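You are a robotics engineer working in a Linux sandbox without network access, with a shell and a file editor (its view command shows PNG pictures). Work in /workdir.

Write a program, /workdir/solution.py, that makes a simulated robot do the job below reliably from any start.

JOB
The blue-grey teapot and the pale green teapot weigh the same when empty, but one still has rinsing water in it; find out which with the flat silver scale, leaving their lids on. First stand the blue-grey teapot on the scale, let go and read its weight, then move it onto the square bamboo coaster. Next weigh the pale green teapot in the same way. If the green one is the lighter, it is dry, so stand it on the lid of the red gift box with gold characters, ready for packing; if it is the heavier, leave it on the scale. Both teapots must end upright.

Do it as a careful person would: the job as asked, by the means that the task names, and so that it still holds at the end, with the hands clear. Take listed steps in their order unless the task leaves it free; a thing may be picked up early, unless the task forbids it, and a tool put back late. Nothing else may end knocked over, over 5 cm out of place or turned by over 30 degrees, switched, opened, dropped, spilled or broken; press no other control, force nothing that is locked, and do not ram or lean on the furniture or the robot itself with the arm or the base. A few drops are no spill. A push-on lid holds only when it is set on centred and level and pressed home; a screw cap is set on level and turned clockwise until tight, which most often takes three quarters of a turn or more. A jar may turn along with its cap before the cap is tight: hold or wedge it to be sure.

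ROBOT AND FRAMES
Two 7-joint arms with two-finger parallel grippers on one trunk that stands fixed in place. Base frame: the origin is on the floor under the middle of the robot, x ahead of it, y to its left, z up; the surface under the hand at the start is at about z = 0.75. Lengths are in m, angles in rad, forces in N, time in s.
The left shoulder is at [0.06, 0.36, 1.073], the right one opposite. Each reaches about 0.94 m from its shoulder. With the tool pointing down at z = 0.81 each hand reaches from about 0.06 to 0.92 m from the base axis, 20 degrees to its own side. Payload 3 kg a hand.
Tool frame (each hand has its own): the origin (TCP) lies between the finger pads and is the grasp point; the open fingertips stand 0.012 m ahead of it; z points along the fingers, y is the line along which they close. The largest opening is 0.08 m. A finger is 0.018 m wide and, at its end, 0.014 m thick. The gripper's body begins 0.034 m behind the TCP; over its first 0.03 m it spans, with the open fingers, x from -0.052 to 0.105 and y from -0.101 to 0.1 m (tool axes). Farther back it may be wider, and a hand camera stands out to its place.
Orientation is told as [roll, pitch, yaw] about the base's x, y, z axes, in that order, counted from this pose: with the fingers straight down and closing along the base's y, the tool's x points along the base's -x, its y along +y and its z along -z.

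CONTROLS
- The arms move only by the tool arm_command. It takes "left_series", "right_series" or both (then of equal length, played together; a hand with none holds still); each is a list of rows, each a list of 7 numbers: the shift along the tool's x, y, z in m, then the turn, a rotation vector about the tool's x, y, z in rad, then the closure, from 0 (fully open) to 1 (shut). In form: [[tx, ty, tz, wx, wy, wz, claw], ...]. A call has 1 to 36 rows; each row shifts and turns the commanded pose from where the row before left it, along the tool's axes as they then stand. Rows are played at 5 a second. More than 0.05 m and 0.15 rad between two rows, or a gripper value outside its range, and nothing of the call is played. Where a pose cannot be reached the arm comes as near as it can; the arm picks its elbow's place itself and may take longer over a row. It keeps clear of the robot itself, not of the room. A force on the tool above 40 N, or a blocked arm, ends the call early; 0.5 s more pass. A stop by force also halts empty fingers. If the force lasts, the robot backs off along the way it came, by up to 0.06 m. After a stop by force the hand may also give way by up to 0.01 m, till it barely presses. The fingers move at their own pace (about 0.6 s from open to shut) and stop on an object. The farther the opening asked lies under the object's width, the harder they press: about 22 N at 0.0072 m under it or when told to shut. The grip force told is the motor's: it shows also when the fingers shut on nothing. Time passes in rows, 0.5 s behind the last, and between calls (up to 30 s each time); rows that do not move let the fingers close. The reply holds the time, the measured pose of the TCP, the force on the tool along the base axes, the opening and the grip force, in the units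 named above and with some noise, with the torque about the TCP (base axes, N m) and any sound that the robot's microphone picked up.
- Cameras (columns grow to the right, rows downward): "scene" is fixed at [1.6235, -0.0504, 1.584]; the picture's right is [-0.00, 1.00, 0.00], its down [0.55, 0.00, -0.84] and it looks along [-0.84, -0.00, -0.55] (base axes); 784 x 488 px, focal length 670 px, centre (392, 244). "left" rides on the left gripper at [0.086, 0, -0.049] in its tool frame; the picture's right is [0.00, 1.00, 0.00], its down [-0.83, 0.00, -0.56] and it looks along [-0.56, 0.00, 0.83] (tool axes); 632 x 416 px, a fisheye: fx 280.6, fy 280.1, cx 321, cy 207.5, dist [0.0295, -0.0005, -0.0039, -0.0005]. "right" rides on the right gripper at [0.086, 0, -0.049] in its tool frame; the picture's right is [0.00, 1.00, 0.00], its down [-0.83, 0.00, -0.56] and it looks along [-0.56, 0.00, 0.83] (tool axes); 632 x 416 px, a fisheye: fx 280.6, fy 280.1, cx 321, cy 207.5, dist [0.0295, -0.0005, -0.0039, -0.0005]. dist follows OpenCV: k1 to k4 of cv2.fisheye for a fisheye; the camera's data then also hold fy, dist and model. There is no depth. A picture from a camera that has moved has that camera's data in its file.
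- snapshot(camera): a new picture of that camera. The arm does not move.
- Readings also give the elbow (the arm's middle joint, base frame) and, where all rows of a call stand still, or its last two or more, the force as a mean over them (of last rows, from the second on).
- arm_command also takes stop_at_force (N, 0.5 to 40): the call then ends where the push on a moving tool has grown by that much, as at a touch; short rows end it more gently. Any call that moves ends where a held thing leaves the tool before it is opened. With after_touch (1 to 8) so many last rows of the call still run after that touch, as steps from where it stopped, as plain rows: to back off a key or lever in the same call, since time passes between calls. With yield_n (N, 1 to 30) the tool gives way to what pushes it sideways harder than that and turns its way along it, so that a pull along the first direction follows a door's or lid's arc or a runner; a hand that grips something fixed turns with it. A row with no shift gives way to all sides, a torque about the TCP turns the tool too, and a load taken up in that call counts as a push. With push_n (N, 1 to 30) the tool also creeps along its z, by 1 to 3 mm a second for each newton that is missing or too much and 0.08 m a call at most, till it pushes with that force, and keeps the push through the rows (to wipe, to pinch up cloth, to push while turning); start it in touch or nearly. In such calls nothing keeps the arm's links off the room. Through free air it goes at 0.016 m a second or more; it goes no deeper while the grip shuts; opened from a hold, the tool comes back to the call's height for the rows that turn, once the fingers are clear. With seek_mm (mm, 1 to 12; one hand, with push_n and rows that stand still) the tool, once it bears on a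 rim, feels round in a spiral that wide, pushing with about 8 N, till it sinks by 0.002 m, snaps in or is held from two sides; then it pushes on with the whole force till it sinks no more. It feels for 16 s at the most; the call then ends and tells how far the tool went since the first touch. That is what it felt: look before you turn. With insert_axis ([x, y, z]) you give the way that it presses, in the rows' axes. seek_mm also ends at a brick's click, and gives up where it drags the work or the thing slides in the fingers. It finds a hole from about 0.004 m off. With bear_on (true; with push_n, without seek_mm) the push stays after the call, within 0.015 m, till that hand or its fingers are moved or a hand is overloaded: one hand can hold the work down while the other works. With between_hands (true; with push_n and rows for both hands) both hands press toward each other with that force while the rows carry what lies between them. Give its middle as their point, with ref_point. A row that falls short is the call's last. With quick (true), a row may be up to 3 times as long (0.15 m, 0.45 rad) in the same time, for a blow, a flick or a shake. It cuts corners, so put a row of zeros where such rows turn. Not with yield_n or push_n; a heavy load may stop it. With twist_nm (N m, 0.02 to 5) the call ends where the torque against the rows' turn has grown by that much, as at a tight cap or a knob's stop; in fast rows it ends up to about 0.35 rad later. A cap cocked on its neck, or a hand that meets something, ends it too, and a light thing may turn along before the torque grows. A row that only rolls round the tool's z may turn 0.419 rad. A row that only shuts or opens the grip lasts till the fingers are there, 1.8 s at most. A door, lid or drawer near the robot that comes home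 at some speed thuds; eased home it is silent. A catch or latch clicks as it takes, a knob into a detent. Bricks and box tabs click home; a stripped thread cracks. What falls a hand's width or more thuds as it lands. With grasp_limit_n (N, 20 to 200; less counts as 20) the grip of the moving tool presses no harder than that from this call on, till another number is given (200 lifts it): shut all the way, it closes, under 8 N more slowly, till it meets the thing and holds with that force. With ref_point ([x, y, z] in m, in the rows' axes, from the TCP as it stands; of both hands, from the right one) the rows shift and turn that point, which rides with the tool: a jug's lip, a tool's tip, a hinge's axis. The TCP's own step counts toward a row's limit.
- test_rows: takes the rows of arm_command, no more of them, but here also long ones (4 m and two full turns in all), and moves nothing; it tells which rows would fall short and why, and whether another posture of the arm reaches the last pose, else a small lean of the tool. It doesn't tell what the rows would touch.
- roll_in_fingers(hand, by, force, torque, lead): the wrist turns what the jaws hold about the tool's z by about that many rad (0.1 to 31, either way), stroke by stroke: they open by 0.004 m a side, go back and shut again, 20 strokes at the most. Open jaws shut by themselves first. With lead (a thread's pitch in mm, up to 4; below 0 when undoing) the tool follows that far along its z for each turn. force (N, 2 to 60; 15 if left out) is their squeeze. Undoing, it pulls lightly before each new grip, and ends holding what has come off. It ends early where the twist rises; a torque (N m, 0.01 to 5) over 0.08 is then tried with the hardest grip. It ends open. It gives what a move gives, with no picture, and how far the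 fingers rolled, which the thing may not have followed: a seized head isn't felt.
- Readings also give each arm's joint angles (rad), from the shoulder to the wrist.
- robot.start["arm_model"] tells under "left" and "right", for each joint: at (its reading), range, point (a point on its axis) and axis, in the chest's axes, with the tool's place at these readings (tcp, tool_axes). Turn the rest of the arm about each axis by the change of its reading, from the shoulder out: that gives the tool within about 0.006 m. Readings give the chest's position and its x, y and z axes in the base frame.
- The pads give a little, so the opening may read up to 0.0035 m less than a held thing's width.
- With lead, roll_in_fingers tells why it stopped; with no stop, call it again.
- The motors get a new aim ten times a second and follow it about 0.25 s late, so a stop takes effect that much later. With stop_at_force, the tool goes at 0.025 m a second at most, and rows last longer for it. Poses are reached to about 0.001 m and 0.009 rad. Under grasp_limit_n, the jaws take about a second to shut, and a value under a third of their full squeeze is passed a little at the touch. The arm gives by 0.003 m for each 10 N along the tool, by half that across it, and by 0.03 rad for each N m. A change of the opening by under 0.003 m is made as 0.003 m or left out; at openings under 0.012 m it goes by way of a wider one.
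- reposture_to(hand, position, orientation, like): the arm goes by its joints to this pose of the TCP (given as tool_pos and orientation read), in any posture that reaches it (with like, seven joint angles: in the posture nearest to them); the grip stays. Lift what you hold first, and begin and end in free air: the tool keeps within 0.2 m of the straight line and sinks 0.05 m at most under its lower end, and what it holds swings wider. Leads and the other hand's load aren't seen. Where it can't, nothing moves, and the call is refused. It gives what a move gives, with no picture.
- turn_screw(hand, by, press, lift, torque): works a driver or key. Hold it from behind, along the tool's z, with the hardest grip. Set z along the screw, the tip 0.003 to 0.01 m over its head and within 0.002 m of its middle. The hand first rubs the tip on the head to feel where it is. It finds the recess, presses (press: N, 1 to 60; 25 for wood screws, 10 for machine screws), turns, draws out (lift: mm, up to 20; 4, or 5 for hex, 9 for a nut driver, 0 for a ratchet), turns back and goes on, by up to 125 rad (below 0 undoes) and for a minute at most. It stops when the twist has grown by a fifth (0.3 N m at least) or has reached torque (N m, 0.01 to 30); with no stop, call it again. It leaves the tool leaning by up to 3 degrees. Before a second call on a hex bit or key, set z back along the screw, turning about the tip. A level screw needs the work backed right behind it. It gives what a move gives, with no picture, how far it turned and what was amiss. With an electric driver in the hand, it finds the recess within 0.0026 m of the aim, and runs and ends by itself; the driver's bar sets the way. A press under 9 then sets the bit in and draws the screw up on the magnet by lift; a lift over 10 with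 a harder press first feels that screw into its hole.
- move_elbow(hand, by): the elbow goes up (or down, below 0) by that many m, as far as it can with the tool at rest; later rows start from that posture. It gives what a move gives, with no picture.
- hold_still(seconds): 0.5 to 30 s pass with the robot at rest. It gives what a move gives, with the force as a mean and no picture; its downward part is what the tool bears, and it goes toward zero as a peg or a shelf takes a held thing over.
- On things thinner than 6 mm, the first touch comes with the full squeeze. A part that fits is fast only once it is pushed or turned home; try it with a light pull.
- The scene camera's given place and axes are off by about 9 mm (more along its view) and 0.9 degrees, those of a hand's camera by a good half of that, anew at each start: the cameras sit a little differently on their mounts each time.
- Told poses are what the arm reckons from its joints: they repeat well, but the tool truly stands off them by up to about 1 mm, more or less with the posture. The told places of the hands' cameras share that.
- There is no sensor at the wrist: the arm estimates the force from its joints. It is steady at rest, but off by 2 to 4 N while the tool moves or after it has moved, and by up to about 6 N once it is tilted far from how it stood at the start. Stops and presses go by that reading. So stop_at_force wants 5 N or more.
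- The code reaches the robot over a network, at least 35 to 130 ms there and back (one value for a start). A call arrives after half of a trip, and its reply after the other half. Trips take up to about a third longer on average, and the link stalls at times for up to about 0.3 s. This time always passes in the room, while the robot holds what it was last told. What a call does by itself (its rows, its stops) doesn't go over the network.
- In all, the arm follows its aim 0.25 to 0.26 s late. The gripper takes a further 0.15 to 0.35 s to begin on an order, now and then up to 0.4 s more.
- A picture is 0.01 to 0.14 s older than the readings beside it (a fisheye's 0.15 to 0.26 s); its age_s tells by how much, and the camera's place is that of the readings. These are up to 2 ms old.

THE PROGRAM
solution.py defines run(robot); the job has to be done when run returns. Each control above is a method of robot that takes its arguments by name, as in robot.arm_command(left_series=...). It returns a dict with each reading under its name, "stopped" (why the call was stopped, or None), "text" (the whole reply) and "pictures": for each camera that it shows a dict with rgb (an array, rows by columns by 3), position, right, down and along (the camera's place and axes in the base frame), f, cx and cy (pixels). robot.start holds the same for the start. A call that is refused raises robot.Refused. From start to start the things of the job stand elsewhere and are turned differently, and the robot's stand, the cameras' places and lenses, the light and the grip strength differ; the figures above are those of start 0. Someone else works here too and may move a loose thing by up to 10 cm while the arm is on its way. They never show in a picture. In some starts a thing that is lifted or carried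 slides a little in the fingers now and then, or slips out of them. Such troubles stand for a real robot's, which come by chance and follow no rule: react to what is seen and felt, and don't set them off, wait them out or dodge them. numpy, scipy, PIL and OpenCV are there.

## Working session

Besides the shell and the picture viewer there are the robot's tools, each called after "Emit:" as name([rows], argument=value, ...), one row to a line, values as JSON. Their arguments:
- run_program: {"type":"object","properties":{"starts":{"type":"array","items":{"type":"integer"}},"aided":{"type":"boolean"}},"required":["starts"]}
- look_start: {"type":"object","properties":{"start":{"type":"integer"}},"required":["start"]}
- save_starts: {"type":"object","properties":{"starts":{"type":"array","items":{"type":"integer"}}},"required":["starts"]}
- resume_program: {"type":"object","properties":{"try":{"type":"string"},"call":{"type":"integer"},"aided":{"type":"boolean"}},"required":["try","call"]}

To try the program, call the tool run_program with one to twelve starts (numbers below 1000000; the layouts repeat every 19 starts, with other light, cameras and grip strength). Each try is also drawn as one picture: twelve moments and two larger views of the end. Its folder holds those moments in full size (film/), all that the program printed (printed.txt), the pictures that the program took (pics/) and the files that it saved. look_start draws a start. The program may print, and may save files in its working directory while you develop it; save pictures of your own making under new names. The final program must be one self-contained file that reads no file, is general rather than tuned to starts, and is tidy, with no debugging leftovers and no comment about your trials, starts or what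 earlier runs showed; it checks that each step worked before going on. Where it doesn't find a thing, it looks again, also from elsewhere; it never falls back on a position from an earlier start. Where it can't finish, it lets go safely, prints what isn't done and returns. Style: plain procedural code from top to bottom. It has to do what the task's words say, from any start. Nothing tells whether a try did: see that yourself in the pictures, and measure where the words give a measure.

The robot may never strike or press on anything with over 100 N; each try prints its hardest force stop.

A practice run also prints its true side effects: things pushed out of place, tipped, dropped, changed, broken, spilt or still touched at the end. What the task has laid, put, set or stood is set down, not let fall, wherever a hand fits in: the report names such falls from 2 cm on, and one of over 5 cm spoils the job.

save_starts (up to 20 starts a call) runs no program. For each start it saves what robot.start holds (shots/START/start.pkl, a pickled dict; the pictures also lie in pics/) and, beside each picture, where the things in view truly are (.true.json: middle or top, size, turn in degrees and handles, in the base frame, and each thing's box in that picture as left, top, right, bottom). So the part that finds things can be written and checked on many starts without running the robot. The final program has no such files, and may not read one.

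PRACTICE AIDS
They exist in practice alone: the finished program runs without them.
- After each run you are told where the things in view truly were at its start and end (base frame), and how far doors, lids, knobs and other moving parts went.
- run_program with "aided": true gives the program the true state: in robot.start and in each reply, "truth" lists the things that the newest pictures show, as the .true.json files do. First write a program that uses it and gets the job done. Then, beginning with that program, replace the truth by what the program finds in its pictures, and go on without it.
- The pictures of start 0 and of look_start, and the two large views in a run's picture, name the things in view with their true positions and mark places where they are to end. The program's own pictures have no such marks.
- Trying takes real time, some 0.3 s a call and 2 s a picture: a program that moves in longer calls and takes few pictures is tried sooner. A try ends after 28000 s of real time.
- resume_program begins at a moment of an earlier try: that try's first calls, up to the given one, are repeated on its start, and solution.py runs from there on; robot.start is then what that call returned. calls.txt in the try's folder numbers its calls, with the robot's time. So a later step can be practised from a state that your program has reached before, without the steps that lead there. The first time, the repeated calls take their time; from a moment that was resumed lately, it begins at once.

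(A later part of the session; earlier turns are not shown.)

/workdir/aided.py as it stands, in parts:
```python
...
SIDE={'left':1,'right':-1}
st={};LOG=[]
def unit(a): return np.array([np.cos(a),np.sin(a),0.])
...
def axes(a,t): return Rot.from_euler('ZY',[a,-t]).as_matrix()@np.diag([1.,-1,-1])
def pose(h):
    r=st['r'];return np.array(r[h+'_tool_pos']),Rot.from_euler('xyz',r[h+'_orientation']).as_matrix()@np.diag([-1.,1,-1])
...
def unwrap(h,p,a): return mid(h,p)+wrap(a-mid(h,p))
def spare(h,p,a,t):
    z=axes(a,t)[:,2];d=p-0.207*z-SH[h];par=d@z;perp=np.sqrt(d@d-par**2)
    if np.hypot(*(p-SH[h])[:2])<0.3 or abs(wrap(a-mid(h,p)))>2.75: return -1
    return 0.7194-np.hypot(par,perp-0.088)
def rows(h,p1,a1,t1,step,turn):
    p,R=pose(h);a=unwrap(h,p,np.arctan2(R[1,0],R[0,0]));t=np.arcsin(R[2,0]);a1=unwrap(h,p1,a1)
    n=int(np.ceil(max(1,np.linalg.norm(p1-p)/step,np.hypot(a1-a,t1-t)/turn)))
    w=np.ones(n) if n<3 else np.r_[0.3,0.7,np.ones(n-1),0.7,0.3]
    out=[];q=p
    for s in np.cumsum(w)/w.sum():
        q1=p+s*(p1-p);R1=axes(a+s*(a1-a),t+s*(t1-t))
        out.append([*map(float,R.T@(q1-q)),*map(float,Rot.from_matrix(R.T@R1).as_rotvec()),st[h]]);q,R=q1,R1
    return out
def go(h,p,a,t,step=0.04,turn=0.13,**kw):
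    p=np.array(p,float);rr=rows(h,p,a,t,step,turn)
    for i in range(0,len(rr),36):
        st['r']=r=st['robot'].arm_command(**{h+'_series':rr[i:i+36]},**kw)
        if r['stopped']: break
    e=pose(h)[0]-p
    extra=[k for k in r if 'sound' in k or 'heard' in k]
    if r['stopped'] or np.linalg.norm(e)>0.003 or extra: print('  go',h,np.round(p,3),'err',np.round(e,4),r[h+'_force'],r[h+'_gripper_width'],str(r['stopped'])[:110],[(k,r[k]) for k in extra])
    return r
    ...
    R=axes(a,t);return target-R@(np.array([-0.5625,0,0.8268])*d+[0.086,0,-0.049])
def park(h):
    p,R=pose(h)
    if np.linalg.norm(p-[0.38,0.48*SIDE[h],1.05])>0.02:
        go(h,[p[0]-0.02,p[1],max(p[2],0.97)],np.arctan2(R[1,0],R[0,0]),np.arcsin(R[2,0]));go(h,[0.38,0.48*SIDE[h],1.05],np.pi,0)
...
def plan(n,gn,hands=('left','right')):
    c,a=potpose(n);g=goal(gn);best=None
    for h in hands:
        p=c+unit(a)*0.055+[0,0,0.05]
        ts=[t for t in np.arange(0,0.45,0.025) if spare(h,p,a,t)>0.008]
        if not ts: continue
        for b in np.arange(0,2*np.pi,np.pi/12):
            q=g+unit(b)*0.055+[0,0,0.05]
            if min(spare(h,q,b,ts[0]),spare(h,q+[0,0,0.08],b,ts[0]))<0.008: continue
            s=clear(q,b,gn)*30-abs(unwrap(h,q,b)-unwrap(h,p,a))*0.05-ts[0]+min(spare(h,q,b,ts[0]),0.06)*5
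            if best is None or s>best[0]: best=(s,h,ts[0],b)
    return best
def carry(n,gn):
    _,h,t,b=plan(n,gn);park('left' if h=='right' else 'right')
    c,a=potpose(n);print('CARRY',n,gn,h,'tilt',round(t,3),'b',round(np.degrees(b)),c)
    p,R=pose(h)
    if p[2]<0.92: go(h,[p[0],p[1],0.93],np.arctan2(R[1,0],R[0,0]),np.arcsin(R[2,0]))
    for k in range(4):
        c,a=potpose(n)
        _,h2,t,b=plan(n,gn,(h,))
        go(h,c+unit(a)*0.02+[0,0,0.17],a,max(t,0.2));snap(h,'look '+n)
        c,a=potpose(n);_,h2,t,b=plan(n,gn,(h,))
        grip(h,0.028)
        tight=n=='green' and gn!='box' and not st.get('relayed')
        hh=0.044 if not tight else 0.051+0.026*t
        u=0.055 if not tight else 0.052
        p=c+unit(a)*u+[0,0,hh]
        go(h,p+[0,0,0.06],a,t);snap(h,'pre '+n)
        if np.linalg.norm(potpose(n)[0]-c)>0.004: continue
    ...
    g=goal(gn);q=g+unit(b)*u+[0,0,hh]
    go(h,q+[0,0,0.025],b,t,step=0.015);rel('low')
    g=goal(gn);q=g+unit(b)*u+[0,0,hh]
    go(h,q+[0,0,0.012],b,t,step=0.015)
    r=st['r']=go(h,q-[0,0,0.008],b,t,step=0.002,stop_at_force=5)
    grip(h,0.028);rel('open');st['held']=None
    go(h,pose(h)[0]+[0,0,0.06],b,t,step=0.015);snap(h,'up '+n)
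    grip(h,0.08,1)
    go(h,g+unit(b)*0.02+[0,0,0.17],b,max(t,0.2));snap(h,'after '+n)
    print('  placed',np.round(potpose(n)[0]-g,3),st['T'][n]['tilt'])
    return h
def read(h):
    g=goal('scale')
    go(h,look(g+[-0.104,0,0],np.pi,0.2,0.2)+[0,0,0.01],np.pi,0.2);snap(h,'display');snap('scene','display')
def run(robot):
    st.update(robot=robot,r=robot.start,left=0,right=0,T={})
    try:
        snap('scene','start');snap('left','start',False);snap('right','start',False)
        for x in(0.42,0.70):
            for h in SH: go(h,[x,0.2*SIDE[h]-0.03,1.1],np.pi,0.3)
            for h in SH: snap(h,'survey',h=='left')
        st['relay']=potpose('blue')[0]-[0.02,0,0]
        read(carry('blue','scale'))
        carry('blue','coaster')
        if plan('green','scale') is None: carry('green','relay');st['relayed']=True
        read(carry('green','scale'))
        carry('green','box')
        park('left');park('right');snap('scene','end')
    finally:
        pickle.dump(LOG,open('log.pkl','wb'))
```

View /workdir/v/a.png

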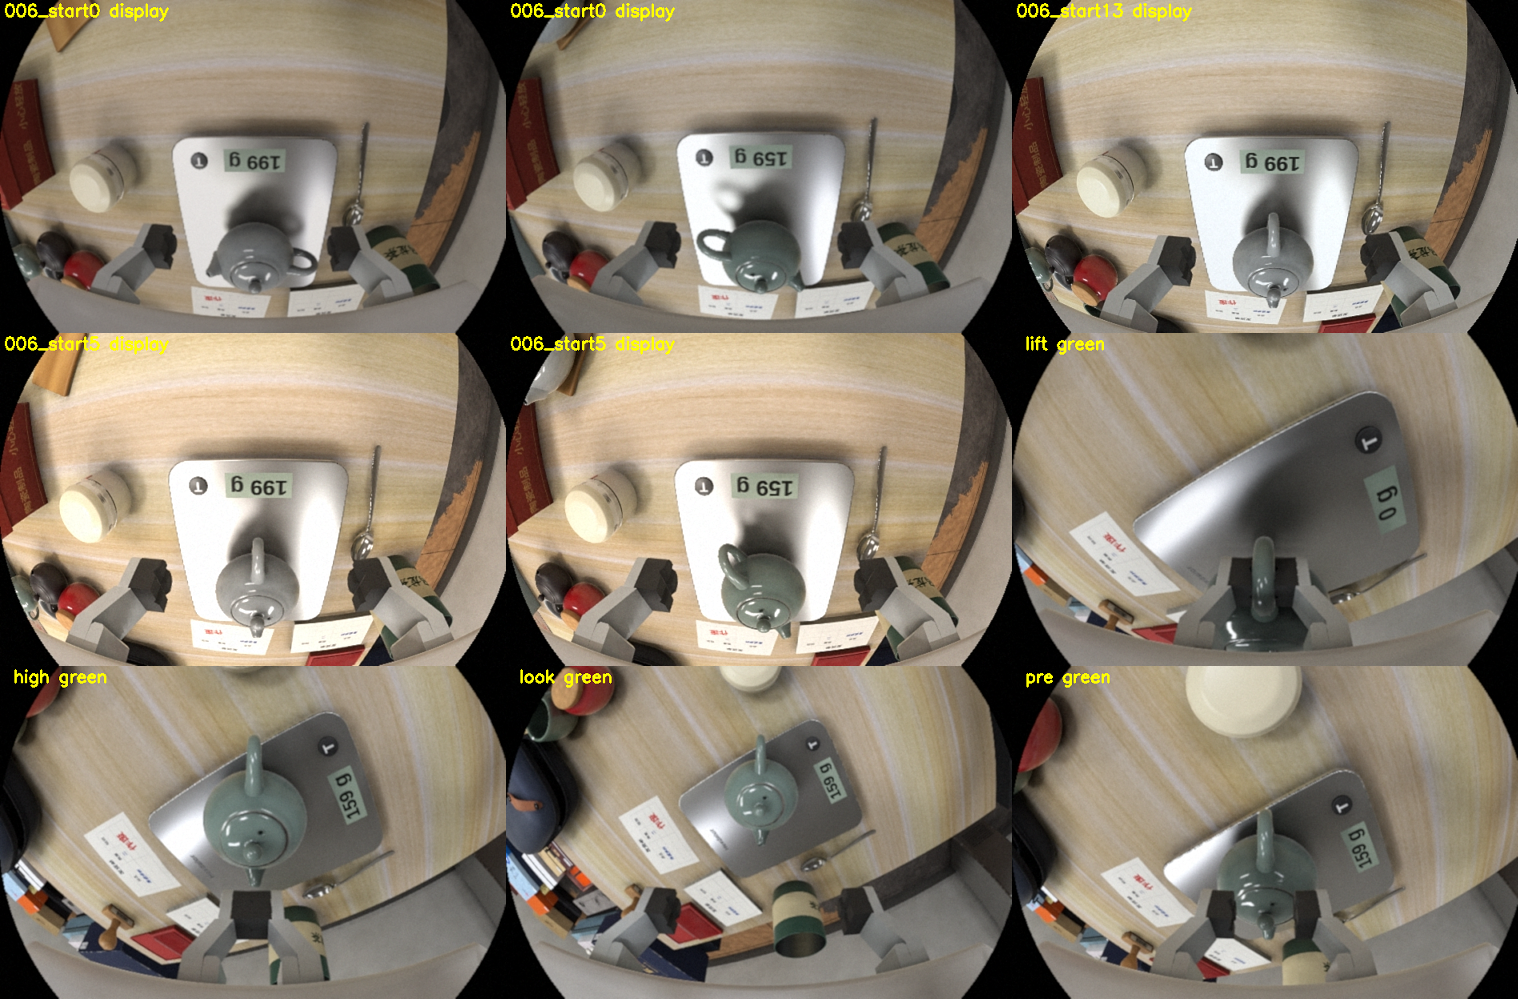

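```bash
cd /workdir; python3 - <<'E'
s=open('aided.py').read()
s=s.replace("st={};LOG=[]","st={};LOG=[];CMD={}\nimport builtins\nOUT=open('out.txt','w')\ndef print(*a): builtins.print(*a,file=OUT,flush=True)")
s=s.replace("    p,R=pose(h);a=unwrap(h,p,np.arctan2","    p,R=CMD.get(h) or pose(h);a=unwrap(h,p,np.arctan2")
s=s.replace("    e=pose(h)[0]-p\n","    e=pose(h)[0]-p;CMD[h]=None if r['stopped'] else (p,axes(a,t))\n    if np.linalg.norm(e)>0.01 and not r['stopped']: print(r['text'][:300],[k for k in r])\n")
s=s.replace("def park(h):","""def view(h,c,a,t):
    for du,tt in((0.02,0.3),(0.03,0.15),(0.04,0),(0.05,-0.15),(0.06,-0.3)):
        p=c+unit(a)*du+[0,0,0.16]
        if spare(h,p,a,tt)>0.01: break
    else: p,tt=c+unit(a)*0.055+[0,0,0.14],t
    go(h,p,a,tt)
def park(h):""")
s=s.replace("go(h,c+unit(a)*0.02+[0,0,0.17],a,max(t,0.2))","view(h,c,a,t)").replace("go(h,g+unit(b)*0.02+[0,0,0.17],b,max(t,0.2))","view(h,g,b,t)")
s=s.replace("if plan('green','scale') is None: carry","if plan('green','scale') is None:\n            if plan('green','relay') is None: st['relay']=st['relay']+[-0.1,-0.09,0]\n            carry")
s=s.replace("for t in np.arange(0,0.45,0.025) if spare(h,p,a,t)>0.008]","for t in np.arange(0,0.6,0.025) if spare(h,p,a,t)>0.008]")
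open('aided.py','w').write(s)
E
cp aided.py solution.py; fc-list 2>/dev/null | head -30; find / -name "*.ttf" -o -name "*.otf" 2>/dev/null | grep -v ^/proc | head -30
```

```text
(no output)
```

Emit:
run_program(starts=[13,15,1,3,8,17,23,29], aided=true)

```text
start 13: the program crashed; ended at 150 s after 121 calls; force stops 0; side effects: none; picture: runs/007_start13/film.png
truly, at the start (base frame, m): teapot middle [0.78, 0.069, 0.778], turned -90.0 degrees; tea scale pan top [0.718, 0.22, 0.768], turned -90.0 degrees; bamboo coaster middle [0.351, 0.205, 0.753], turned -179.0 degrees; teapot middle [0.858, -0.29, 0.779], turned -178.0 degrees; small gift box lid middle [0.57, -0.17, 0.837], turned -90.0 degrees; tea scale tare button middle [0.614, 0.165, 0.769], slid to -0.0 (shut 0.0, open 0.002); tea scale middle [0.7, 0.22, 0.759], turned -90.0 degrees; teaspoon middle [0.645, 0.34, 0.757], turned 0.0 degrees; dial middle [0.63, 0.05, 0.798], turned to 0.0 degrees (shut 0.0, open 355.0); tea tin middle [0.755, 0.4, 0.805], turned -90.0 degrees; small gift box middle [0.57, -0.17, 0.798], turned -90.0 degrees; tea timer middle [0.63, 0.05, 0.767], turned -90.0 degrees; teapot lid middle [0.78, 0.06, 0.81], turned -20.0 degrees; clay teapot lid middle [0.781, -0.138, 0.807], turned -90.0 degrees; pressed tea button middle [0.63, -0.425, 0.761], turned -90.0 degrees; tea dish middle [0.63, -0.44, 0.759], turned -90.0 degrees
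truly, at the end (base frame, m): teapot middle [0.344, 0.2, 0.785], turned 30.0 degrees; tea scale pan top [0.718, 0.22, 0.768], turned -90.0 degrees; bamboo coaster middle [0.351, 0.205, 0.753], turned -179.0 degrees; teapot middle [0.905, -0.285, 0.779], turned 172.0 degrees; small gift box lid middle [0.57, -0.17, 0.837], turned -90.0 degrees; teapot lid middle [0.898, -0.285, 0.812], turned -37.0 degrees; worn gift box lid middle [0.843, -0.453, 0.82], turned -88.0 degrees; tea cup middle [0.862, -0.194, 0.767], turned -90.0 degrees; chipped tea cup middle [0.906, -0.151, 0.767], turned -90.0 degrees; clay teapot lid middle [0.781, -0.138, 0.807], turned -90.0 degrees; clay teapot middle [0.791, -0.14, 0.777], turned 164.0 degrees; worn gift box middle [0.843, -0.453, 0.789], turned -88.0 degrees; tea jar middle [0.883, -0.087, 0.783], turned -90.0 degrees; cork stopper middle [0.809, -0.067, 0.816], turned -90.0 degrees; tea caddy middle [0.809, -0.067, 0.782], turned -90.0 degrees; travel case lid middle [1.042, -0.042, 0.836], turned to 3.9 degrees (shut 0.0, open 125.0)
truly, parts that move: tea scale tare button slides from 0 (shut) to 2 (open) mm: -0 at the start, -0 to -0 on the way, -0 at the end; dial turns from 0 (shut) to 355 (open) degrees: 0 at the start, 0 to 0 on the way, 0 at the end; travel case lid turns from 0 (shut) to 125 (open) degrees: 3.9 at the start, 3.9 to 3.9 on the way, 3.9 at the end
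Traceback (most recent call last):
  File "solution.py", line 154, in run
    carry('green','relay');st['relayed']=True
    ~~~~~^^^^^^^^^^^^^^^^^
  File "solution.py", line 99, in carry
    _,h2,t,b=plan(n,gn,(h,))
    ^^^^^^^^
TypeError: cannot unpack non-iterable NoneType object

start 15: the program ran to its end; ended at 295 s after 222 calls; force stops 0; side effects: none; picture: runs/007_start15/film.png
truly, at the start (base frame, m): teapot middle [0.78, 0.069, 0.778], turned -90.0 degrees; tea scale pan top [0.718, 0.22, 0.768], turned -90.0 degrees; bamboo coaster middle [0.402, -0.141, 0.753], turned 141.0 degrees; teapot middle [0.858, -0.29, 0.779], turned -178.0 degrees; small gift box lid middle [0.57, -0.17, 0.837], turned -90.0 degrees; pressed tea button middle [0.63, -0.425, 0.761], turned -90.0 degrees; tea dish middle [0.63, -0.44, 0.759], turned -90.0 degrees; pressed tea button middle [0.63, -0.455, 0.761], turned -90.0 degrees; small gift box middle [0.57, -0.17, 0.798], turned -90.0 degrees; worn gift box lid middle [0.843, -0.453, 0.82], turned -88.0 degrees; teapot lid middle [0.848, -0.29, 0.812], turned -18.0 degrees; dial middle [0.63, 0.05, 0.798], turned to 0.0 degrees (shut 0.0, open 355.0); tea scale tare button middle [0.614, 0.165, 0.769], slid to -0.0 (shut 0.0, open 0.002); tasting bowl middle [0.64, -0.59, 0.773], turned -90.0 degrees; clay teapot lid middle [0.781, -0.138, 0.807], turned -90.0 degrees; worn gift box middle [0.843, -0.453, 0.789], turned -88.0 degrees
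truly, at the end (base frame, m): teapot middle [0.399, -0.136, 0.785], turned -44.0 degrees; tea scale pan top [0.718, 0.22, 0.768], turned -90.0 degrees; bamboo coaster middle [0.402, -0.141, 0.753], turned 141.0 degrees; teapot middle [0.576, -0.163, 0.879], turned -135.0 degrees; small gift box lid middle [0.57, -0.17, 0.837], turned -90.0 degrees; pressed tea button middle [0.63, -0.455, 0.761], turned -90.0 degrees; pressed tea button middle [0.63, -0.425, 0.761], turned -90.0 degrees; tea dish middle [0.63, -0.44, 0.759], turned -90.0 degrees; teapot lid middle [0.57, -0.17, 0.912], turned 25.0 degrees; tasting bowl middle [0.64, -0.59, 0.773], turned -90.0 degrees; teapot lid middle [0.406, -0.143, 0.817], turned 26.0 degrees; teaspoon middle [0.645, 0.34, 0.757], turned 0.0 degrees
truly, parts that move: dial turns from 0 (shut) to 355 (open) degrees: 0 at the start, 0 to 0 on the way, 0 at the end; tea scale tare button slides from 0 (shut) to 2 (open) mm: -0 at the start, -0 to -0 on the way, -0 at the end; travel case lid turns from 0 (shut) to 125 (open) degrees: 3.9 at the start, 3.9 to 3.9 on the way, 3.9 at the end

start 1: the program ran to its end; ended at 216 s after 182 calls; force stops 0; side effects: none; picture: runs/007_start1/film.png
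truly, at the start (base frame, m): teapot middle [0.73, 0.069, 0.778], turned -90.0 degrees; tea scale pan top [0.668, 0.22, 0.768], turned -90.0 degrees; bamboo coaster middle [0.442, 0.205, 0.753], turned 1.0 degrees; teapot middle [0.808, -0.29, 0.779], turned -178.0 degrees; small gift box lid middle [0.52, -0.17, 0.837], turned -90.0 degrees; small gift box middle [0.52, -0.17, 0.798], turned -90.0 degrees; tea scale tare button middle [0.564, 0.165, 0.769], slid to -0.0 (shut 0.0, open 0.002); tea scale middle [0.65, 0.22, 0.759], turned -90.0 degrees; teaspoon middle [0.595, 0.34, 0.757], turned 0.0 degrees; dial middle [0.58, 0.05, 0.798], turned to 0.0 degrees (shut 0.0, open 355.0); tea tin middle [0.705, 0.4, 0.805], turned -90.0 degrees; clay teapot lid middle [0.731, -0.138, 0.807], turned -90.0 degrees; teapot lid middle [0.73, 0.06, 0.81], turned -20.0 degrees; tea timer middle [0.58, 0.05, 0.767], turned -90.0 degrees; pressed tea button middle [0.58, -0.425, 0.761], turned -90.0 degrees; clay teapot middle [0.741, -0.14, 0.777], turned 164.0 degrees
truly, at the end (base frame, m): teapot middle [0.432, 0.206, 0.785], turned 0.0 degrees; tea scale pan top [0.668, 0.22, 0.768], turned -90.0 degrees; bamboo coaster middle [0.442, 0.205, 0.753], turned 1.0 degrees; teapot middle [0.516, -0.179, 0.879], turned 60.0 degrees; small gift box lid middle [0.52, -0.17, 0.837], turned -90.0 degrees; pressed tea button middle [0.58, -0.455, 0.761], turned -90.0 degrees; pressed tea button middle [0.58, -0.425, 0.761], turned -90.0 degrees; tea dish middle [0.58, -0.44, 0.759], turned -90.0 degrees; tasting bowl middle [0.59, -0.59, 0.773], turned -90.0 degrees; teapot lid middle [0.442, 0.206, 0.817], turned 70.0 degrees; teapot lid middle [0.521, -0.17, 0.912],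 turned -140.0 degrees; teaspoon middle [0.595, 0.34, 0.757], turned 0.0 degrees; tea tin middle [0.705, 0.4, 0.805], turned -90.0 degrees; small gift box middle [0.52, -0.17, 0.798], turned -90.0 degrees
truly, parts that move: tea scale tare button slides from 0 (shut) to 2 (open) mm: -0 at the start, -0 to -0 on the way, -0 at the end; dial turns from 0 (shut) to 355 (open) degrees: 0 at the start, 0 to 0 on the way, 0 at the end; travel case lid turns from 0 (shut) to 125 (open) degrees: 3.9 at the start, 3.9 to 3.9 on the way, 3.9 at the end

start 3: the program ran to its end; ended at 259 s after 205 calls; force stops 0; side effects: none; picture: runs/007_start3/film.png
truly, at the start (base frame, m): teapot middle [0.68, 0.019, 0.778], turned -90.0 degrees; tea scale pan top [0.618, 0.17, 0.768], turned -90.0 degrees; bamboo coaster middle [0.439, -0.016, 0.753], turned 84.0 degrees; teapot middle [0.758, -0.34, 0.779], turned -178.0 degrees; small gift box lid middle [0.47, -0.22, 0.837], turned -90.0 degrees; tea scale tare button middle [0.514, 0.115, 0.769], slid to -0.0 (shut 0.0, open 0.002); dial middle [0.53, 0.0, 0.798], turned to 0.0 degrees (shut 0.0, open 355.0); tea scale middle [0.6, 0.17, 0.759], turned -90.0 degrees; tea timer middle [0.53, 0.0, 0.767], turned -90.0 degrees; teapot lid middle [0.68, 0.01, 0.81], turned -19.0 degrees; teaspoon middle [0.545, 0.29, 0.757], turned 0.0 degrees; teapot lid middle [0.748, -0.34, 0.812], turned -18.0 degrees; clay teapot lid middle [0.681, -0.187, 0.807], turned -90.0 degrees; small gift box middle [0.47, -0.22, 0.798], turned -90.0 degrees; pressed tea button middle [0.53, -0.475, 0.761], turned -90.0 degrees; tea tin middle [0.655, 0.35, 0.805], turned -90.0 degrees
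truly, at the end (base frame, m): teapot middle [0.431, -0.012, 0.785], turned -30.0 degrees; tea scale pan top [0.618, 0.17, 0.768], turned -90.0 degrees; bamboo coaster middle [0.439, -0.016, 0.753], turned 83.0 degrees; teapot middle [0.469, -0.232, 0.879], turned 90.0 degrees; small gift box lid middle [0.47, -0.22, 0.837], turned -90.0 degrees; teapot lid middle [0.469, -0.222, 0.912], turned -87.0 degrees; pressed tea button middle [0.53, -0.475, 0.761], turned -90.0 degrees; pressed tea button middle [0.53, -0.505, 0.761], turned -90.0 degrees; tea dish middle [0.53, -0.49, 0.759], turned -90.0 degrees; tasting bowl middle [0.54, -0.64, 0.773], turned -90.0 degrees; small gift box middle [0.47, -0.22, 0.798], turned -90.0 degrees; tea tin middle [0.655, 0.35, 0.805], turned -90.0 degrees; teaspoon middle [0.545, 0.29, 0.757], turned 0.0 degrees; worn gift box lid middle [0.743, -0.503, 0.82], turned -88.0 degrees
truly, parts that move: tea scale tare button slides from 0 (shut) to 2 (open) mm: -0 at the start, -0 to -0 on the way, -0 at the end; dial turns from 0 (shut) to 355 (open) degrees: 0 at the start, 0 to 0 on the way, 0 at the end; travel case lid turns from 0 (shut) to 125 (open) degrees: 3.9 at the start, 3.9 to 3.9 on the way, 3.9 at the end

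start 8: the program ran to its end; ended at 218 s after 182 calls; force stops 0; side effects: none; picture: runs/007_start8/film.png
truly, at the start (base frame, m): teapot middle [0.73, 0.019, 0.778], turned -90.0 degrees; tea scale pan top [0.668, 0.17, 0.768], turned -90.0 degrees; bamboo coaster middle [0.269, -0.04, 0.753], turned 71.0 degrees; teapot middle [0.808, -0.34, 0.779], turned -178.0 degrees; small gift box lid middle [0.52, -0.22, 0.837], turned -90.0 degrees; tea scale tare button middle [0.564, 0.115, 0.769], slid to -0.0 (shut 0.0, open 0.002); tea scale middle [0.65, 0.17, 0.759], turned -90.0 degrees; teaspoon middle [0.595, 0.29, 0.757], turned 0.0 degrees; dial middle [0.58, 0.0, 0.798], turned to 0.0 degrees (shut 0.0, open 355.0); tea tin middle [0.705, 0.35, 0.805], turned -90.0 degrees; tea timer middle [0.58, 0.0, 0.767], turned -90.0 degrees; teapot lid middle [0.73, 0.01, 0.81], turned -20.0 degrees; small gift box middle [0.52, -0.22, 0.798], turned -90.0 degrees; order pad middle [0.822, 0.29, 0.755], turned -88.0 degrees; old order slip middle [0.84, 0.125, 0.75], its own corners [[0.805, 0.195, 0.75], [0.786, 0.067, 0.75], [0.876, 0.054, 0.75], [0.894, 0.183, 0.75]], 100% lying open; clay teapot lid middle [0.731, -0.188, 0.807], turned -90.0 degrees
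truly, at the end (base frame, m): teapot middle [0.259, -0.038, 0.785], turned 0.0 degrees; tea scale pan top [0.668, 0.17, 0.768], turned -90.0 degrees; bamboo coaster middle [0.269, -0.04, 0.753], turned 71.0 degrees; teapot middle [0.511, -0.227, 0.879], turned 45.0 degrees; small gift box lid middle [0.52, -0.22, 0.837], turned -90.0 degrees; teapot lid middle [0.518, -0.22, 0.912], turned -155.0 degrees; pressed tea button middle [0.58, -0.475, 0.761], turned -90.0 degrees; pressed tea button middle [0.58, -0.505, 0.761], turned -90.0 degrees; tea dish middle [0.58, -0.49, 0.759], turned -90.0 degrees; tasting bowl middle [0.59, -0.64, 0.773], turned -90.0 degrees; small gift box middle [0.52, -0.22, 0.798], turned -90.0 degrees; teaspoon middle [0.595, 0.29, 0.757], turned 0.0 degrees; tea tin middle [0.705, 0.35, 0.805], turned -90.0 degrees
truly, parts that move: tea scale tare button slides from 0 (shut) to 2 (open) mm: -0 at the start, -0 to -0 on the way, -0 at the end; dial turns from 0 (shut) to 355 (open) degrees: 0 at the start, 0 to 0 on the way, 0 at the end; travel case lid turns from 0 (shut) to 125 (open) degrees: 3.9 at the start, 3.9 to 3.9 on the way, 3.9 at the end

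start 17: the program ran to its end; ended at 279 s after 222 calls; force stops 0; side effects: none; picture: runs/007_start17/film.png
truly, at the start (base frame, m): teapot middle [0.73, 0.119, 0.778], turned -90.0 degrees; tea scale pan top [0.668, 0.27, 0.768], turned -90.0 degrees; bamboo coaster middle [0.27, 0.207, 0.753], turned -121.0 degrees; teapot middle [0.808, -0.24, 0.779], turned -178.0 degrees; small gift box lid middle [0.52, -0.12, 0.837], turned -90.0 degrees; small gift box middle [0.52, -0.12, 0.798], turned -90.0 degrees; clay teapot lid middle [0.731, -0.088, 0.807], turned -90.0 degrees; teaspoon middle [0.595, 0.39, 0.757], turned 0.0 degrees; clay teapot middle [0.741, -0.09, 0.777], turned 164.0 degrees; tea tin middle [0.705, 0.45, 0.805], turned -90.0 degrees; tea scale tare button middle [0.564, 0.215, 0.769], slid to -0.0 (shut 0.0, open 0.002); cork stopper middle [0.759, -0.017, 0.816], turned -90.0 degrees; tea scale middle [0.65, 0.27, 0.759], turned -90.0 degrees; dial middle [0.58, 0.1, 0.798], turned to 0.0 degrees (shut 0.0, open 355.0); pressed tea button middle [0.58, -0.375, 0.761], turned -90.0 degrees; teapot lid middle [0.798, -0.24, 0.812], turned -18.0 degrees
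truly, at the end (base frame, m): teapot middle [0.278, 0.208, 0.785], turned -180.0 degrees; tea scale pan top [0.668, 0.27, 0.768], turned -90.0 degrees; bamboo coaster middle [0.27, 0.207, 0.753], turned -121.0 degrees; teapot middle [0.511, -0.125, 0.879], turned 30.0 degrees; small gift box lid middle [0.52, -0.12, 0.837], turned -90.0 degrees; tasting bowl middle [0.59, -0.54, 0.773], turned -90.0 degrees; pressed tea button middle [0.58, -0.405, 0.761], turned -90.0 degrees; tea dish middle [0.58, -0.39, 0.759], turned -90.0 degrees; pressed tea button middle [0.58, -0.375, 0.761], turned -90.0 degrees; teapot lid middle [0.269, 0.208, 0.817], turned -110.0 degrees; teaspoon middle [0.595, 0.39, 0.757], turned 0.0 degrees; teapot lid middle [0.52, -0.12, 0.912], turned -170.0 degrees; tea tin middle [0.705, 0.45, 0.805], turned -90.0 degrees; tea scale tare button middle [0.564, 0.215, 0.769], slid to -0.0 (shut 0.0, open 0.002); tea scale middle [0.65, 0.27, 0.759], turned -90.0 degrees
truly, parts that move: tea scale tare button slides from 0 (shut) to 2 (open) mm: -0 at the start, -0 to -0 on the way, -0 at the end; dial turns from 0 (shut) to 355 (open) degrees: 0 at the start, 0 to 0 on the way, 0 at the end; travel case lid turns from 0 (shut) to 125 (open) degrees: 3.9 at the start, 3.9 to 3.9 on the way, 3.9 at the end

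start 23: the program ran to its end; ended at 222 s after 182 calls; force stops 0; side effects: none; picture: runs/007_start23/film.png
truly, at the start (base frame, m): teapot middle [0.73, 0.069, 0.778], turned -90.0 degrees; tea scale pan top [0.668, 0.22, 0.768], turned -90.0 degrees; bamboo coaster middle [0.322, 0.242, 0.753], turned -79.0 degrees; teapot middle [0.808, -0.29, 0.779], turned -178.0 degrees; small gift box lid middle [0.52, -0.17, 0.837], turned -90.0 degrees; clay teapot lid middle [0.731, -0.138, 0.807], turned -90.0 degrees; small gift box middle [0.52, -0.17, 0.798], turned -90.0 degrees; tea scale middle [0.65, 0.22, 0.759], turned -90.0 degrees; teaspoon middle [0.595, 0.34, 0.757], turned 0.0 degrees; tea tin middle [0.705, 0.4, 0.805], turned -90.0 degrees; clay teapot middle [0.741, -0.14, 0.777], turned 164.0 degrees; teapot lid middle [0.798, -0.29, 0.812], turned -18.0 degrees; tea scale tare button middle [0.564, 0.165, 0.769], slid to -0.0 (shut 0.0, open 0.002); cork stopper middle [0.759, -0.067, 0.816], turned -90.0 degrees; pressed tea button middle [0.58, -0.425, 0.761], turned -90.0 degrees; tea cup middle [0.812, -0.194, 0.767], turned -90.0 degrees
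truly, at the end (base frame, m): teapot middle [0.321, 0.233, 0.785], turned 75.0 degrees; tea scale pan top [0.668, 0.22, 0.768], turned -90.0 degrees; bamboo coaster middle [0.322, 0.242, 0.753], turned -79.0 degrees; teapot middle [0.513, -0.179, 0.879], turned 60.0 degrees; small gift box lid middle [0.52, -0.17, 0.837], turned -90.0 degrees; teapot lid middle [0.322, 0.242, 0.817], turned 144.0 degrees; pressed tea button middle [0.58, -0.455, 0.761], turned -90.0 degrees; pressed tea button middle [0.58, -0.425, 0.761], turned -90.0 degrees; tea dish middle [0.58, -0.44, 0.759], turned -90.0 degrees; tasting bowl middle [0.59, -0.59, 0.773], turned -90.0 degrees; teapot lid middle [0.518, -0.17, 0.912], turned -140.0 degrees; teaspoon middle [0.595, 0.34, 0.757], turned 0.0 degrees; tea tin middle [0.705, 0.4, 0.805], turned -90.0 degrees; small gift box middle [0.52, -0.17, 0.798], turned -90.0 degrees
truly, parts that move: tea scale tare button slides from 0 (shut) to 2 (open) mm: -0 at the start, -0 to -0 on the way, -0 at the end; dial turns from 0 (shut) to 355 (open) degrees: 0 at the start, 0 to 0 on the way, 0 at the end; travel case lid turns from 0 (shut) to 125 (open) degrees: 3.9 at the start, 3.9 to 3.9 on the way, 3.9 at the end

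start 29: the program crashed; ended at 212 s after 181 calls; force stops 4, the hardest at 44 N; side effects: green teapot tipped; grey teapot lid on the floor; grey teapot lid was pushed out of place; picture: runs/007_start29/film.png
truly, at the start (base frame, m): teapot middle [0.73, 0.119, 0.778], turned -90.0 degrees; tea scale pan top [0.668, 0.27, 0.768], turned -90.0 degrees; bamboo coaster middle [0.429, 0.246, 0.753], turned -148.0 degrees; teapot middle [0.808, -0.24, 0.779], turned -178.0 degrees; small gift box lid middle [0.52, -0.12, 0.837], turned -90.0 degrees; clay teapot lid middle [0.731, -0.087, 0.807], turned -90.0 degrees; cork stopper middle [0.76, -0.016, 0.816], turned -90.0 degrees; clay teapot middle [0.741, -0.09, 0.777], turned 164.0 degrees; teapot lid middle [0.798, -0.24, 0.812], turned -18.0 degrees; tea caddy middle [0.76, -0.016, 0.782], turned -90.0 degrees; tea cup middle [0.812, -0.144, 0.767], turned -90.0 degrees; tea jar middle [0.834, -0.036, 0.783], turned -90.0 degrees; small gift box middle [0.52, -0.12, 0.798], turned -90.0 degrees; chipped tea cup middle [0.856, -0.101, 0.767], turned -90.0 degrees; teapot lid middle [0.73, 0.11, 0.81], turned -19.0 degrees; dial middle [0.58, 0.1, 0.798], turned to 0.0 degrees (shut 0.0, open 355.0)
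truly, at the end (base frame, m): teapot middle [0.663, 0.39, 0.782], turned -88.0 degrees; tea scale pan top [0.668, 0.27, 0.768], turned -90.0 degrees; bamboo coaster middle [0.429, 0.246, 0.753], turned -148.0 degrees; teapot middle [0.893, -0.241, 0.785], turned -154.0 degrees; small gift box lid middle [0.52, -0.12, 0.837], turned -90.0 degrees; teapot lid middle [0.908, -0.26, 0.808], turned 19.0 degrees; worn gift box lid middle [0.793, -0.403, 0.82], turned -88.0 degrees; tea cup middle [0.812, -0.144, 0.767], turned -90.0 degrees; chipped tea cup middle [0.856, -0.101, 0.767], turned -90.0 degrees; clay teapot lid middle [0.731, -0.087, 0.807], turned -90.0 degrees; clay teapot middle [0.741, -0.09, 0.777], turned 164.0 degrees; worn gift box middle [0.793, -0.403, 0.789], turned -88.0 degrees; tea jar middle [0.834, -0.036, 0.783], turned -90.0 degrees; cork stopper middle [0.76, -0.016, 0.816], turned -90.0 degrees; tea caddy middle [0.76, -0.016, 0.782], turned -90.0 degrees; travel case lid middle [0.992, 0.008, 0.836], turned to 3.9 degrees (shut 0.0, open 125.0)
truly, parts that move: dial turns from 0 (shut) to 355 (open) degrees: 0 at the start, 0 to 0 on the way, 0 at the end; tea scale tare button slides from 0 (shut) to 2 (open) mm: -0 at the start, -0 to -0 on the way, -0 at the end; ink pad lid turns from 0 (shut) to 180 (open) degrees: 180 at the start, 180 to 180 on the way, 180 at the end; travel case lid turns from 0 (shut) to 125 (open) degrees: 3.9 at the start, 3.9 to 3.9 on the way, 3.9 at the end
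Traceback (most recent call last):
  File "solution.py", line 154, in run
    carry('green','relay');st['relayed']=True
    ~~~~~^^^^^^^^^^^^^^^^^
  File "solution.py", line 99, in carry
    _,h2,t,b=plan(n,gn,(h,))
    ^^^^^^^^
TypeError: cannot unpack non-iterable NoneType object
```

```bash
cd /workdir; for s in 13 29; do echo == $s; cut -c1-190 runs/007_start$s/out.txt | grep -v "stopped in row 1[0-2]" | sed 's/handle in tool//' | tail -42 | grep -v -e '  low ' -e ' shut '; done; echo; grep -e '!!' -e CARRY runs/007_start{15,1,3,8,17,23}/out.txt | cut -c10-190 | grep -v -e "blue scale" -e "blue coaster"; grep -B3 -A1 LOST runs/007_start3/out.txt | cut -c1-170
```

```text
== 13
CARRY blue scale left tilt 0.0 b 180 [0.78 0.06 0.75]
  grip (0.0094, 42.1) h 0.0437
   lift  [9. 0. 9.] tilt 0 foot 0.775 w 0.0094 F -3.2
   high  [9. 0. 9.] tilt 0 foot 0.879 w 0.0094 F -3.2
   over  [ 9.  0. 10.] tilt 0 foot 0.878 w 0.0094 F -2.1
   open  [ 9.  0. 10.] tilt 0 foot 0.768 w 0.0283 F 0.0
  placed [0.001 0.    0.   ] 0
CARRY blue coaster left tilt 0.0 b 210 [0.719 0.22  0.768]
  grip (0.0091, 42.3) h 0.0442
   lift  [ 9.  1. 11.] tilt 0 foot 0.793 w 0.0091 F -4.2
   high  [ 9.  1. 11.] tilt 0 foot 0.88 w 0.0091 F -3.3
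   over  [ 8.  0. 10.] tilt 0 foot 0.879 w 0.0091 F -1.8
   open  [ 9. -0. 11.] tilt 0 foot 0.757 w 0.0283 F -0.9
  placed [ 0.001 -0.     0.   ] 0
CARRY green relay right tilt 0.3 b 0 [ 0.84800609 -0.29034899  0.75      ]
  go right [ 0.9   -0.289  0.839] err [0.0004 0.0031 0.0023] [-0.9, 1.2, 1.2] 0.0283 None []
  go right [ 0.9   -0.289  0.809] err [-0.0012  0.0028 -0.0006] [-0.1, -0.4, -0.2] 0.0283 None []
  grip (0.0089, 42.4) h 0.0584
  !!MOVED tea cup [0.862, -0.194, 0.767] -90.0 -> [1.01, -0.042, 0.771] -90.0 at lift green 143.2
   lift  [ 9.  0. 27.] tilt 0 foot 0.774 w 0.0089 F -2.9
  go right [ 0.899 -0.286  0.938] err [-0.0011  0.0019 -0.0505] [-0.9, -0.2, 1.9] 0.0 stopped in row 6 (right hand): the held thing left the tool; the commanded pose is now the measured one 
  !!MOVED tea cup [1.01, -0.042, 0.771] -90.0 -> [0.862, -0.194, 0.767] -90.0 at high green 145.9
   high  [ 32.  13. 117.] tilt 0 foot 0.75 w 0.0 F 0.6
  !!LOST {'name': 'teapot', 'centre': [0.905, -0.285, 0.779], 'size': [0.127, 0.085, 0.058], 'yaw': 172.0, 'tilt': 0, 'foot_top_z': [0.75, 0.808], 'handles': [[0.963, -0.294, 0.785]]}
== 29
  go left [0.661 0.436 0.833] err [ 0.0069 -0.0133  0.038 ] [-2.7, -0.1, 3.6] 0.0273 stopped in row 6 (left hand): the force on the tool passed its limit at 43 N (the readings are from after
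  !!MOVED tea tin [0.706, 0.452, 0.805] -91.0 -> [0.712, 0.46, 0.805] -91.0 at pre blue 102.4
  go left [0.661 0.436 0.803] err [ 0.0092 -0.0122  0.0681] [-4.0, -0.4, 5.4] 0.0272 stopped in row 2 (left hand): the force on the tool passed its limit at 41 N (the readings are from after
  go left [0.661 0.436 0.773] err [ 0.0096 -0.0119  0.099 ] [-2.3, -0.7, 2.7] 0.0274 stopped in row 3 (left hand): the force on the tool changed by as much as was asked; the commanded pose n
  grip (0.0, 22.3) h 0.1431
   lift  [ 17.  -7. 133.] tilt 27 foot 0.729 w 0.0 F -1.4
  !!LOST {'name': 'teapot', 'centre': [0.663, 0.39, 0.782], 'size': [0.121, 0.085, 0.056], 'yaw': -88.0, 'tilt': 27, 'foot_top_z': [0.729, 0.834], 'handles': [[0.662, 0.442, 0.762]]}
  go left [0.661 0.436 0.833] err [ 0.0011 -0.001   0.0043] [-4.1, -5.9, 12.7] 0.0279 None []
  !!MOVED tea tin [0.709, 0.459, 0.805] -93.0 -> [0.723, 0.48, 0.805] -93.0 at pre blue 123.1
  go left [0.661 0.436 0.803] err [ 0.0059 -0.0009  0.0328] [-1.4, -1.9, 3.1] 0.0281 stopped in row 1 (left hand): the force on the tool passed its limit at 44 N (the readings are from after
  go left [0.661 0.436 0.773] err [ 0.0067 -0.0006  0.0645] [-1.8, 0.2, 1.8] 0.0281 stopped in row 3 (left hand): the force on the tool changed by as much as was asked; the commanded pose no
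  grip (0.0, 21.5) h 0.1086
   lift  [  7.  -6. 100.] tilt 27 foot 0.729 w 0.0 F -2.9
  !!LOST {'name': 'teapot', 'centre': [0.663, 0.39, 0.782], 'size': [0.121, 0.085, 0.056], 'yaw': -88.0, 'tilt': 27, 'foot_top_z': [0.729, 0.834], 'handles': [[0.662, 0.442, 0.762]]}
  !!MOVED tea tin [0.726, 0.481, 0.805] -92.0 -> [0.733, 0.484, 0.805] -85.0 at lost 136.3
  go left [0.661 0.436 0.803] err [0.0022 0.     0.0218] [-1.5, 0.2, 2.2] 0.0283 stopped in row 1 (left hand): the force on the tool passed its limit at 40 N (the readings are from after the
  go left [0.661 0.436 0.773] err [0.0017 0.0004 0.0521] [-1.5, 0.0, 1.0] 0.0283 stopped in row 3 (left hand): the force on the tool changed by as much as was asked; the commanded pose now l
  grip (0.0, 20.1) h 0.0968
   lift  [ 6. -0. 88.] tilt 27 foot 0.729 w 0.0 F -2.1
  !!LOST {'name': 'teapot', 'centre': [0.663, 0.39, 0.782], 'size': [0.121, 0.085, 0.056], 'yaw': -88.0, 'tilt': 27, 'foot_top_z': [0.729, 0.834], 'handles': [[0.662, 0.442, 0.762]]}
   open  [142. 233.  81.] tilt 27 foot 0.729 w 0.0276 F 0.6
  placed [ 0.234  0.135 -0.028] 27
CARRY green relay right tilt 0.05 b 210 [ 0.79800609 -0.24034899  0.75      ]
  go right [ 0.85  -0.239  0.862] err [-0.0024  0.0024 -0.0014] [-2.0, -1.0, -3.6] 0.0275 None []
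  !!MOVED tea cup [0.812, -0.144, 0.767] -90.0 -> [0.961, 0.008, 0.771] -90.0 at pre green 194.1
  go right [ 0.85  -0.239  0.832] err [-0.0022  0.0024 -0.0014] [-0.8, 0.0, -0.7] 0.0275 None []
  go right [ 0.85  -0.239  0.802] err [-0.0022  0.0024 -0.0015] [-1.0, -1.6, -1.0] 0.0275 None []
  !!MOVED tea cup [0.961, 0.008, 0.771] -90.0 -> [0.812, -0.144, 0.767] -90.0 at down green 198.9
  grip (0.0092, 28.9) h 0.0511
  go right [ 0.848 -0.236  0.826] err [-0.0019  0.0022 -0.001 ] [0.4, -0.9, -2.8] 0.0092 None []
  !!MOVED tea cup [0.812, -0.144, 0.767] -90.0 -> [0.961, 0.008, 0.771] -90.0 at lift green 205.2
   lift  [17. -0. 17.] tilt 0 foot 0.773 w 0.0092 F -2.7
  go right [ 0.848 -0.236  0.931] err [-0.0014  0.0023 -0.0358] [-0.4, -0.1, -1.0] 0.0 stopped in row 7 (right hand): the held thing left the tool; the commanded pose is now the measured one
  !!MOVED tea cup [0.961, 0.008, 0.771] -90.0 -> [0.812, -0.144, 0.767] -90.0 at high green 208.3
   high  [ 89.  -7. 142.] tilt 49 foot 0.709 w 0.0 F -1.0
  !!LOST {'name': 'teapot', 'centre': [0.893, -0.241, 0.785], 'size': [0.127, 0.085, 0.058], 'yaw': -154.0, 'tilt': 49, 'foot_top_z': [0.709, 0.86], 'handles': [[0.942, -0.222, 0.758]]}

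start15/out.txt:CARRY green relay right tilt 0.3 b 0 [ 0.84800609 -0.29034899  0.75      ]
start15/out.txt:  !!MOVED tea cup [0.862, -0.194, 0.767] -90.0 -> [1.01, -0.042, 0.771] -90.0 at pre green 136.0
start15/out.txt:  !!MOVED tea cup [1.01, -0.042, 0.771] -90.0 -> [0.862, -0.194, 0.767] -90.0 at down green 140.8
start15/out.txt:  !!MOVED tea cup [0.862, -0.194, 0.767] -90.0 -> [1.01, -0.042, 0.771] -90.0 at down green 140.8
start15/out.txt:  !!MOVED tea cup [1.01, -0.042, 0.771] -90.0 -> [0.862, -0.194, 0.767] -90.0 at shut green 144.1
start15/out.txt:  !!MOVED tea cup [0.862, -0.194, 0.767] -90.0 -> [1.01, -0.042, 0.771] -90.0 at shut green 144.1
start15/out.txt:  !!MOVED tea cup [1.01, -0.042, 0.771] -90.0 -> [0.862, -0.194, 0.767] -90.0 at lift green 147.3
start15/out.txt:  !!MOVED tea cup [0.862, -0.194, 0.767] -90.0 -> [1.01, -0.042, 0.771] -90.0 at lift green 147.3
start15/out.txt:  !!MOVED tea cup [1.01, -0.042, 0.771] -90.0 -> [0.862, -0.194, 0.767] -90.0 at high green 151.2
start15/out.txt:CARRY green scale left tilt 0.0 b 345 [ 0.66  -0.029  0.75 ]
start15/out.txt:CARRY green box left tilt 0.0 b 45 [0.71734074 0.21858819 0.768     ]
start1/out.txt:CARRY green scale right tilt 0.0 b 240 [ 0.79800609 -0.29034899  0.75      ]
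start1/out.txt:  !!MOVED tea cup [0.812, -0.194, 0.767] -90.0 -> [0.96, -0.042, 0.771] -90.0 at pre green 125.3
start1/out.txt:  !!MOVED tea cup [0.96, -0.042, 0.771] -90.0 -> [0.812, -0.194, 0.767] -90.0 at down green 130.1
start1/out.txt:CARRY green box right tilt 0.0 b 240 [0.6638481 0.2207462 0.768    ]
start3/out.txt:CARRY green scale right tilt 0.0 b 285 [ 0.74800609 -0.34034899  0.75      ]
start3/out.txt:  !!LOST {'name': 'teapot', 'centre': [0.827, -0.33, 0.779], 'size': [0.127, 0.085, 0.058], 'yaw': -178.0, 'tilt': 0, 'foot_top_z': [0.75, 0.808], 'handles': [[0.885,
start3/out.txt:  !!MOVED tea cup [0.762, -0.244, 0.767] -90.0 -> [0.975, -0.125, 0.771] -90.0 at pre green 162.0
start3/out.txt:  !!MOVED tea cup [0.975, -0.125, 0.771] -90.0 -> [0.762, -0.244, 0.767] -90.0 at down green 167.0
start3/out.txt:  !!MOVED tea cup [0.762, -0.244, 0.767] -90.0 -> [0.911, -0.092, 0.771] -90.0 at down green 167.0
start3/out.txt:  !!MOVED tea cup [0.911, -0.092, 0.771] -90.0 -> [0.762, -0.244, 0.767] -90.0 at shut green 170.1
start3/out.txt:  !!MOVED tea cup [0.762, -0.244, 0.767] -90.0 -> [0.911, -0.092, 0.771] -90.0 at shut green 170.1
start3/out.txt:  !!MOVED tea cup [0.911, -0.092, 0.771] -90.0 -> [0.762, -0.244, 0.767] -90.0 at lift green 173.6
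start3/out.txt:  !!MOVED tea cup [0.762, -0.244, 0.767] -90.0 -> [0.975, -0.125, 0.771] -90.0 at lift green 173.6
start3/out.txt:  !!MOVED tea cup [0.975, -0.125, 0.771] -90.0 -> [0.911, -0.092, 0.771] -90.0 at lift green 173.6
start3/out.txt:  !!MOVED tea cup [0.911, -0.092, 0.771] -90.0 -> [0.762, -0.244, 0.767] -90.0 at high green 177.5
start3/out.txt:CARRY green box right tilt 0.0 b 270 [0.618 0.168 0.768]
start8/out.txt:CARRY green scale right tilt 0.0 b 225 [ 0.79800609 -0.34034899  0.75      ]
start8/out.txt:  !!MOVED tea cup [0.812, -0.244, 0.767] -90.0 -> [0.96, -0.092, 0.771] -90.0 at pre green 129.2
start8/out.txt:  !!MOVED tea cup [0.96, -0.092, 0.771] -90.0 -> [0.812, -0.244, 0.767] -90.0 at down green 133.9
start8/out.txt:CARRY green box right tilt 0.0 b 225 [0.66194658 0.1691934  0.768     ]
start17/out.txt:CARRY green relay right tilt 0.05 b 210 [ 0.79800609 -0.24034899  0.75      ]
start17/out.txt:  !!MOVED tea cup [0.812, -0.144, 0.767] -90.0 -> [0.961, 0.008, 0.771] -90.0 at pre green 135.0
start17/out.txt:  !!MOVED tea cup [0.961, 0.008, 0.771] -90.0 -> [0.812, -0.144, 0.767] -90.0 at down green 139.7
start17/out.txt:CARRY green scale left tilt 0.0 b 210 [0.70757167 0.11215038 0.75      ]
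start17/out.txt:CARRY green box left tilt 0.0 b 210 [0.66766025 0.269      0.768     ]
start23/out.txt:CARRY green scale right tilt 0.0 b 240 [ 0.79800609 -0.29034899  0.75      ]
start23/out.txt:CARRY green box right tilt 0.0 b 240 [0.665      0.21866025 0.768     ]
   lift handle in tool [18. -1. 15.] tilt 0 foot 0.774 w 0.0092 F -1.5
  go right [ 0.799 -0.337  0.93 ] err [-0.0013  0.0014 -0.0374] [-1.2, 0.3, -0.3] 0.0 stopped in row 7 (right hand): the held thing left the tool; the commanded pose is n
   high handle in tool [ 88.  -4. 107.] tilt 0 foot 0.75 w 0.0 F 0.1
  !!LOST {'name': 'teapot', 'centre': [0.827, -0.33, 0.779], 'size': [0.127, 0.085, 0.058], 'yaw': -178.0, 'tilt': 0, 'foot_top_z': [0.75, 0.808], 'handles': [[0.885, -0.
  !!MOVED tea cup [0.762, -0.244, 0.767] -90.0 -> [0.975, -0.125, 0.771] -90.0 at pre green 162.0
```

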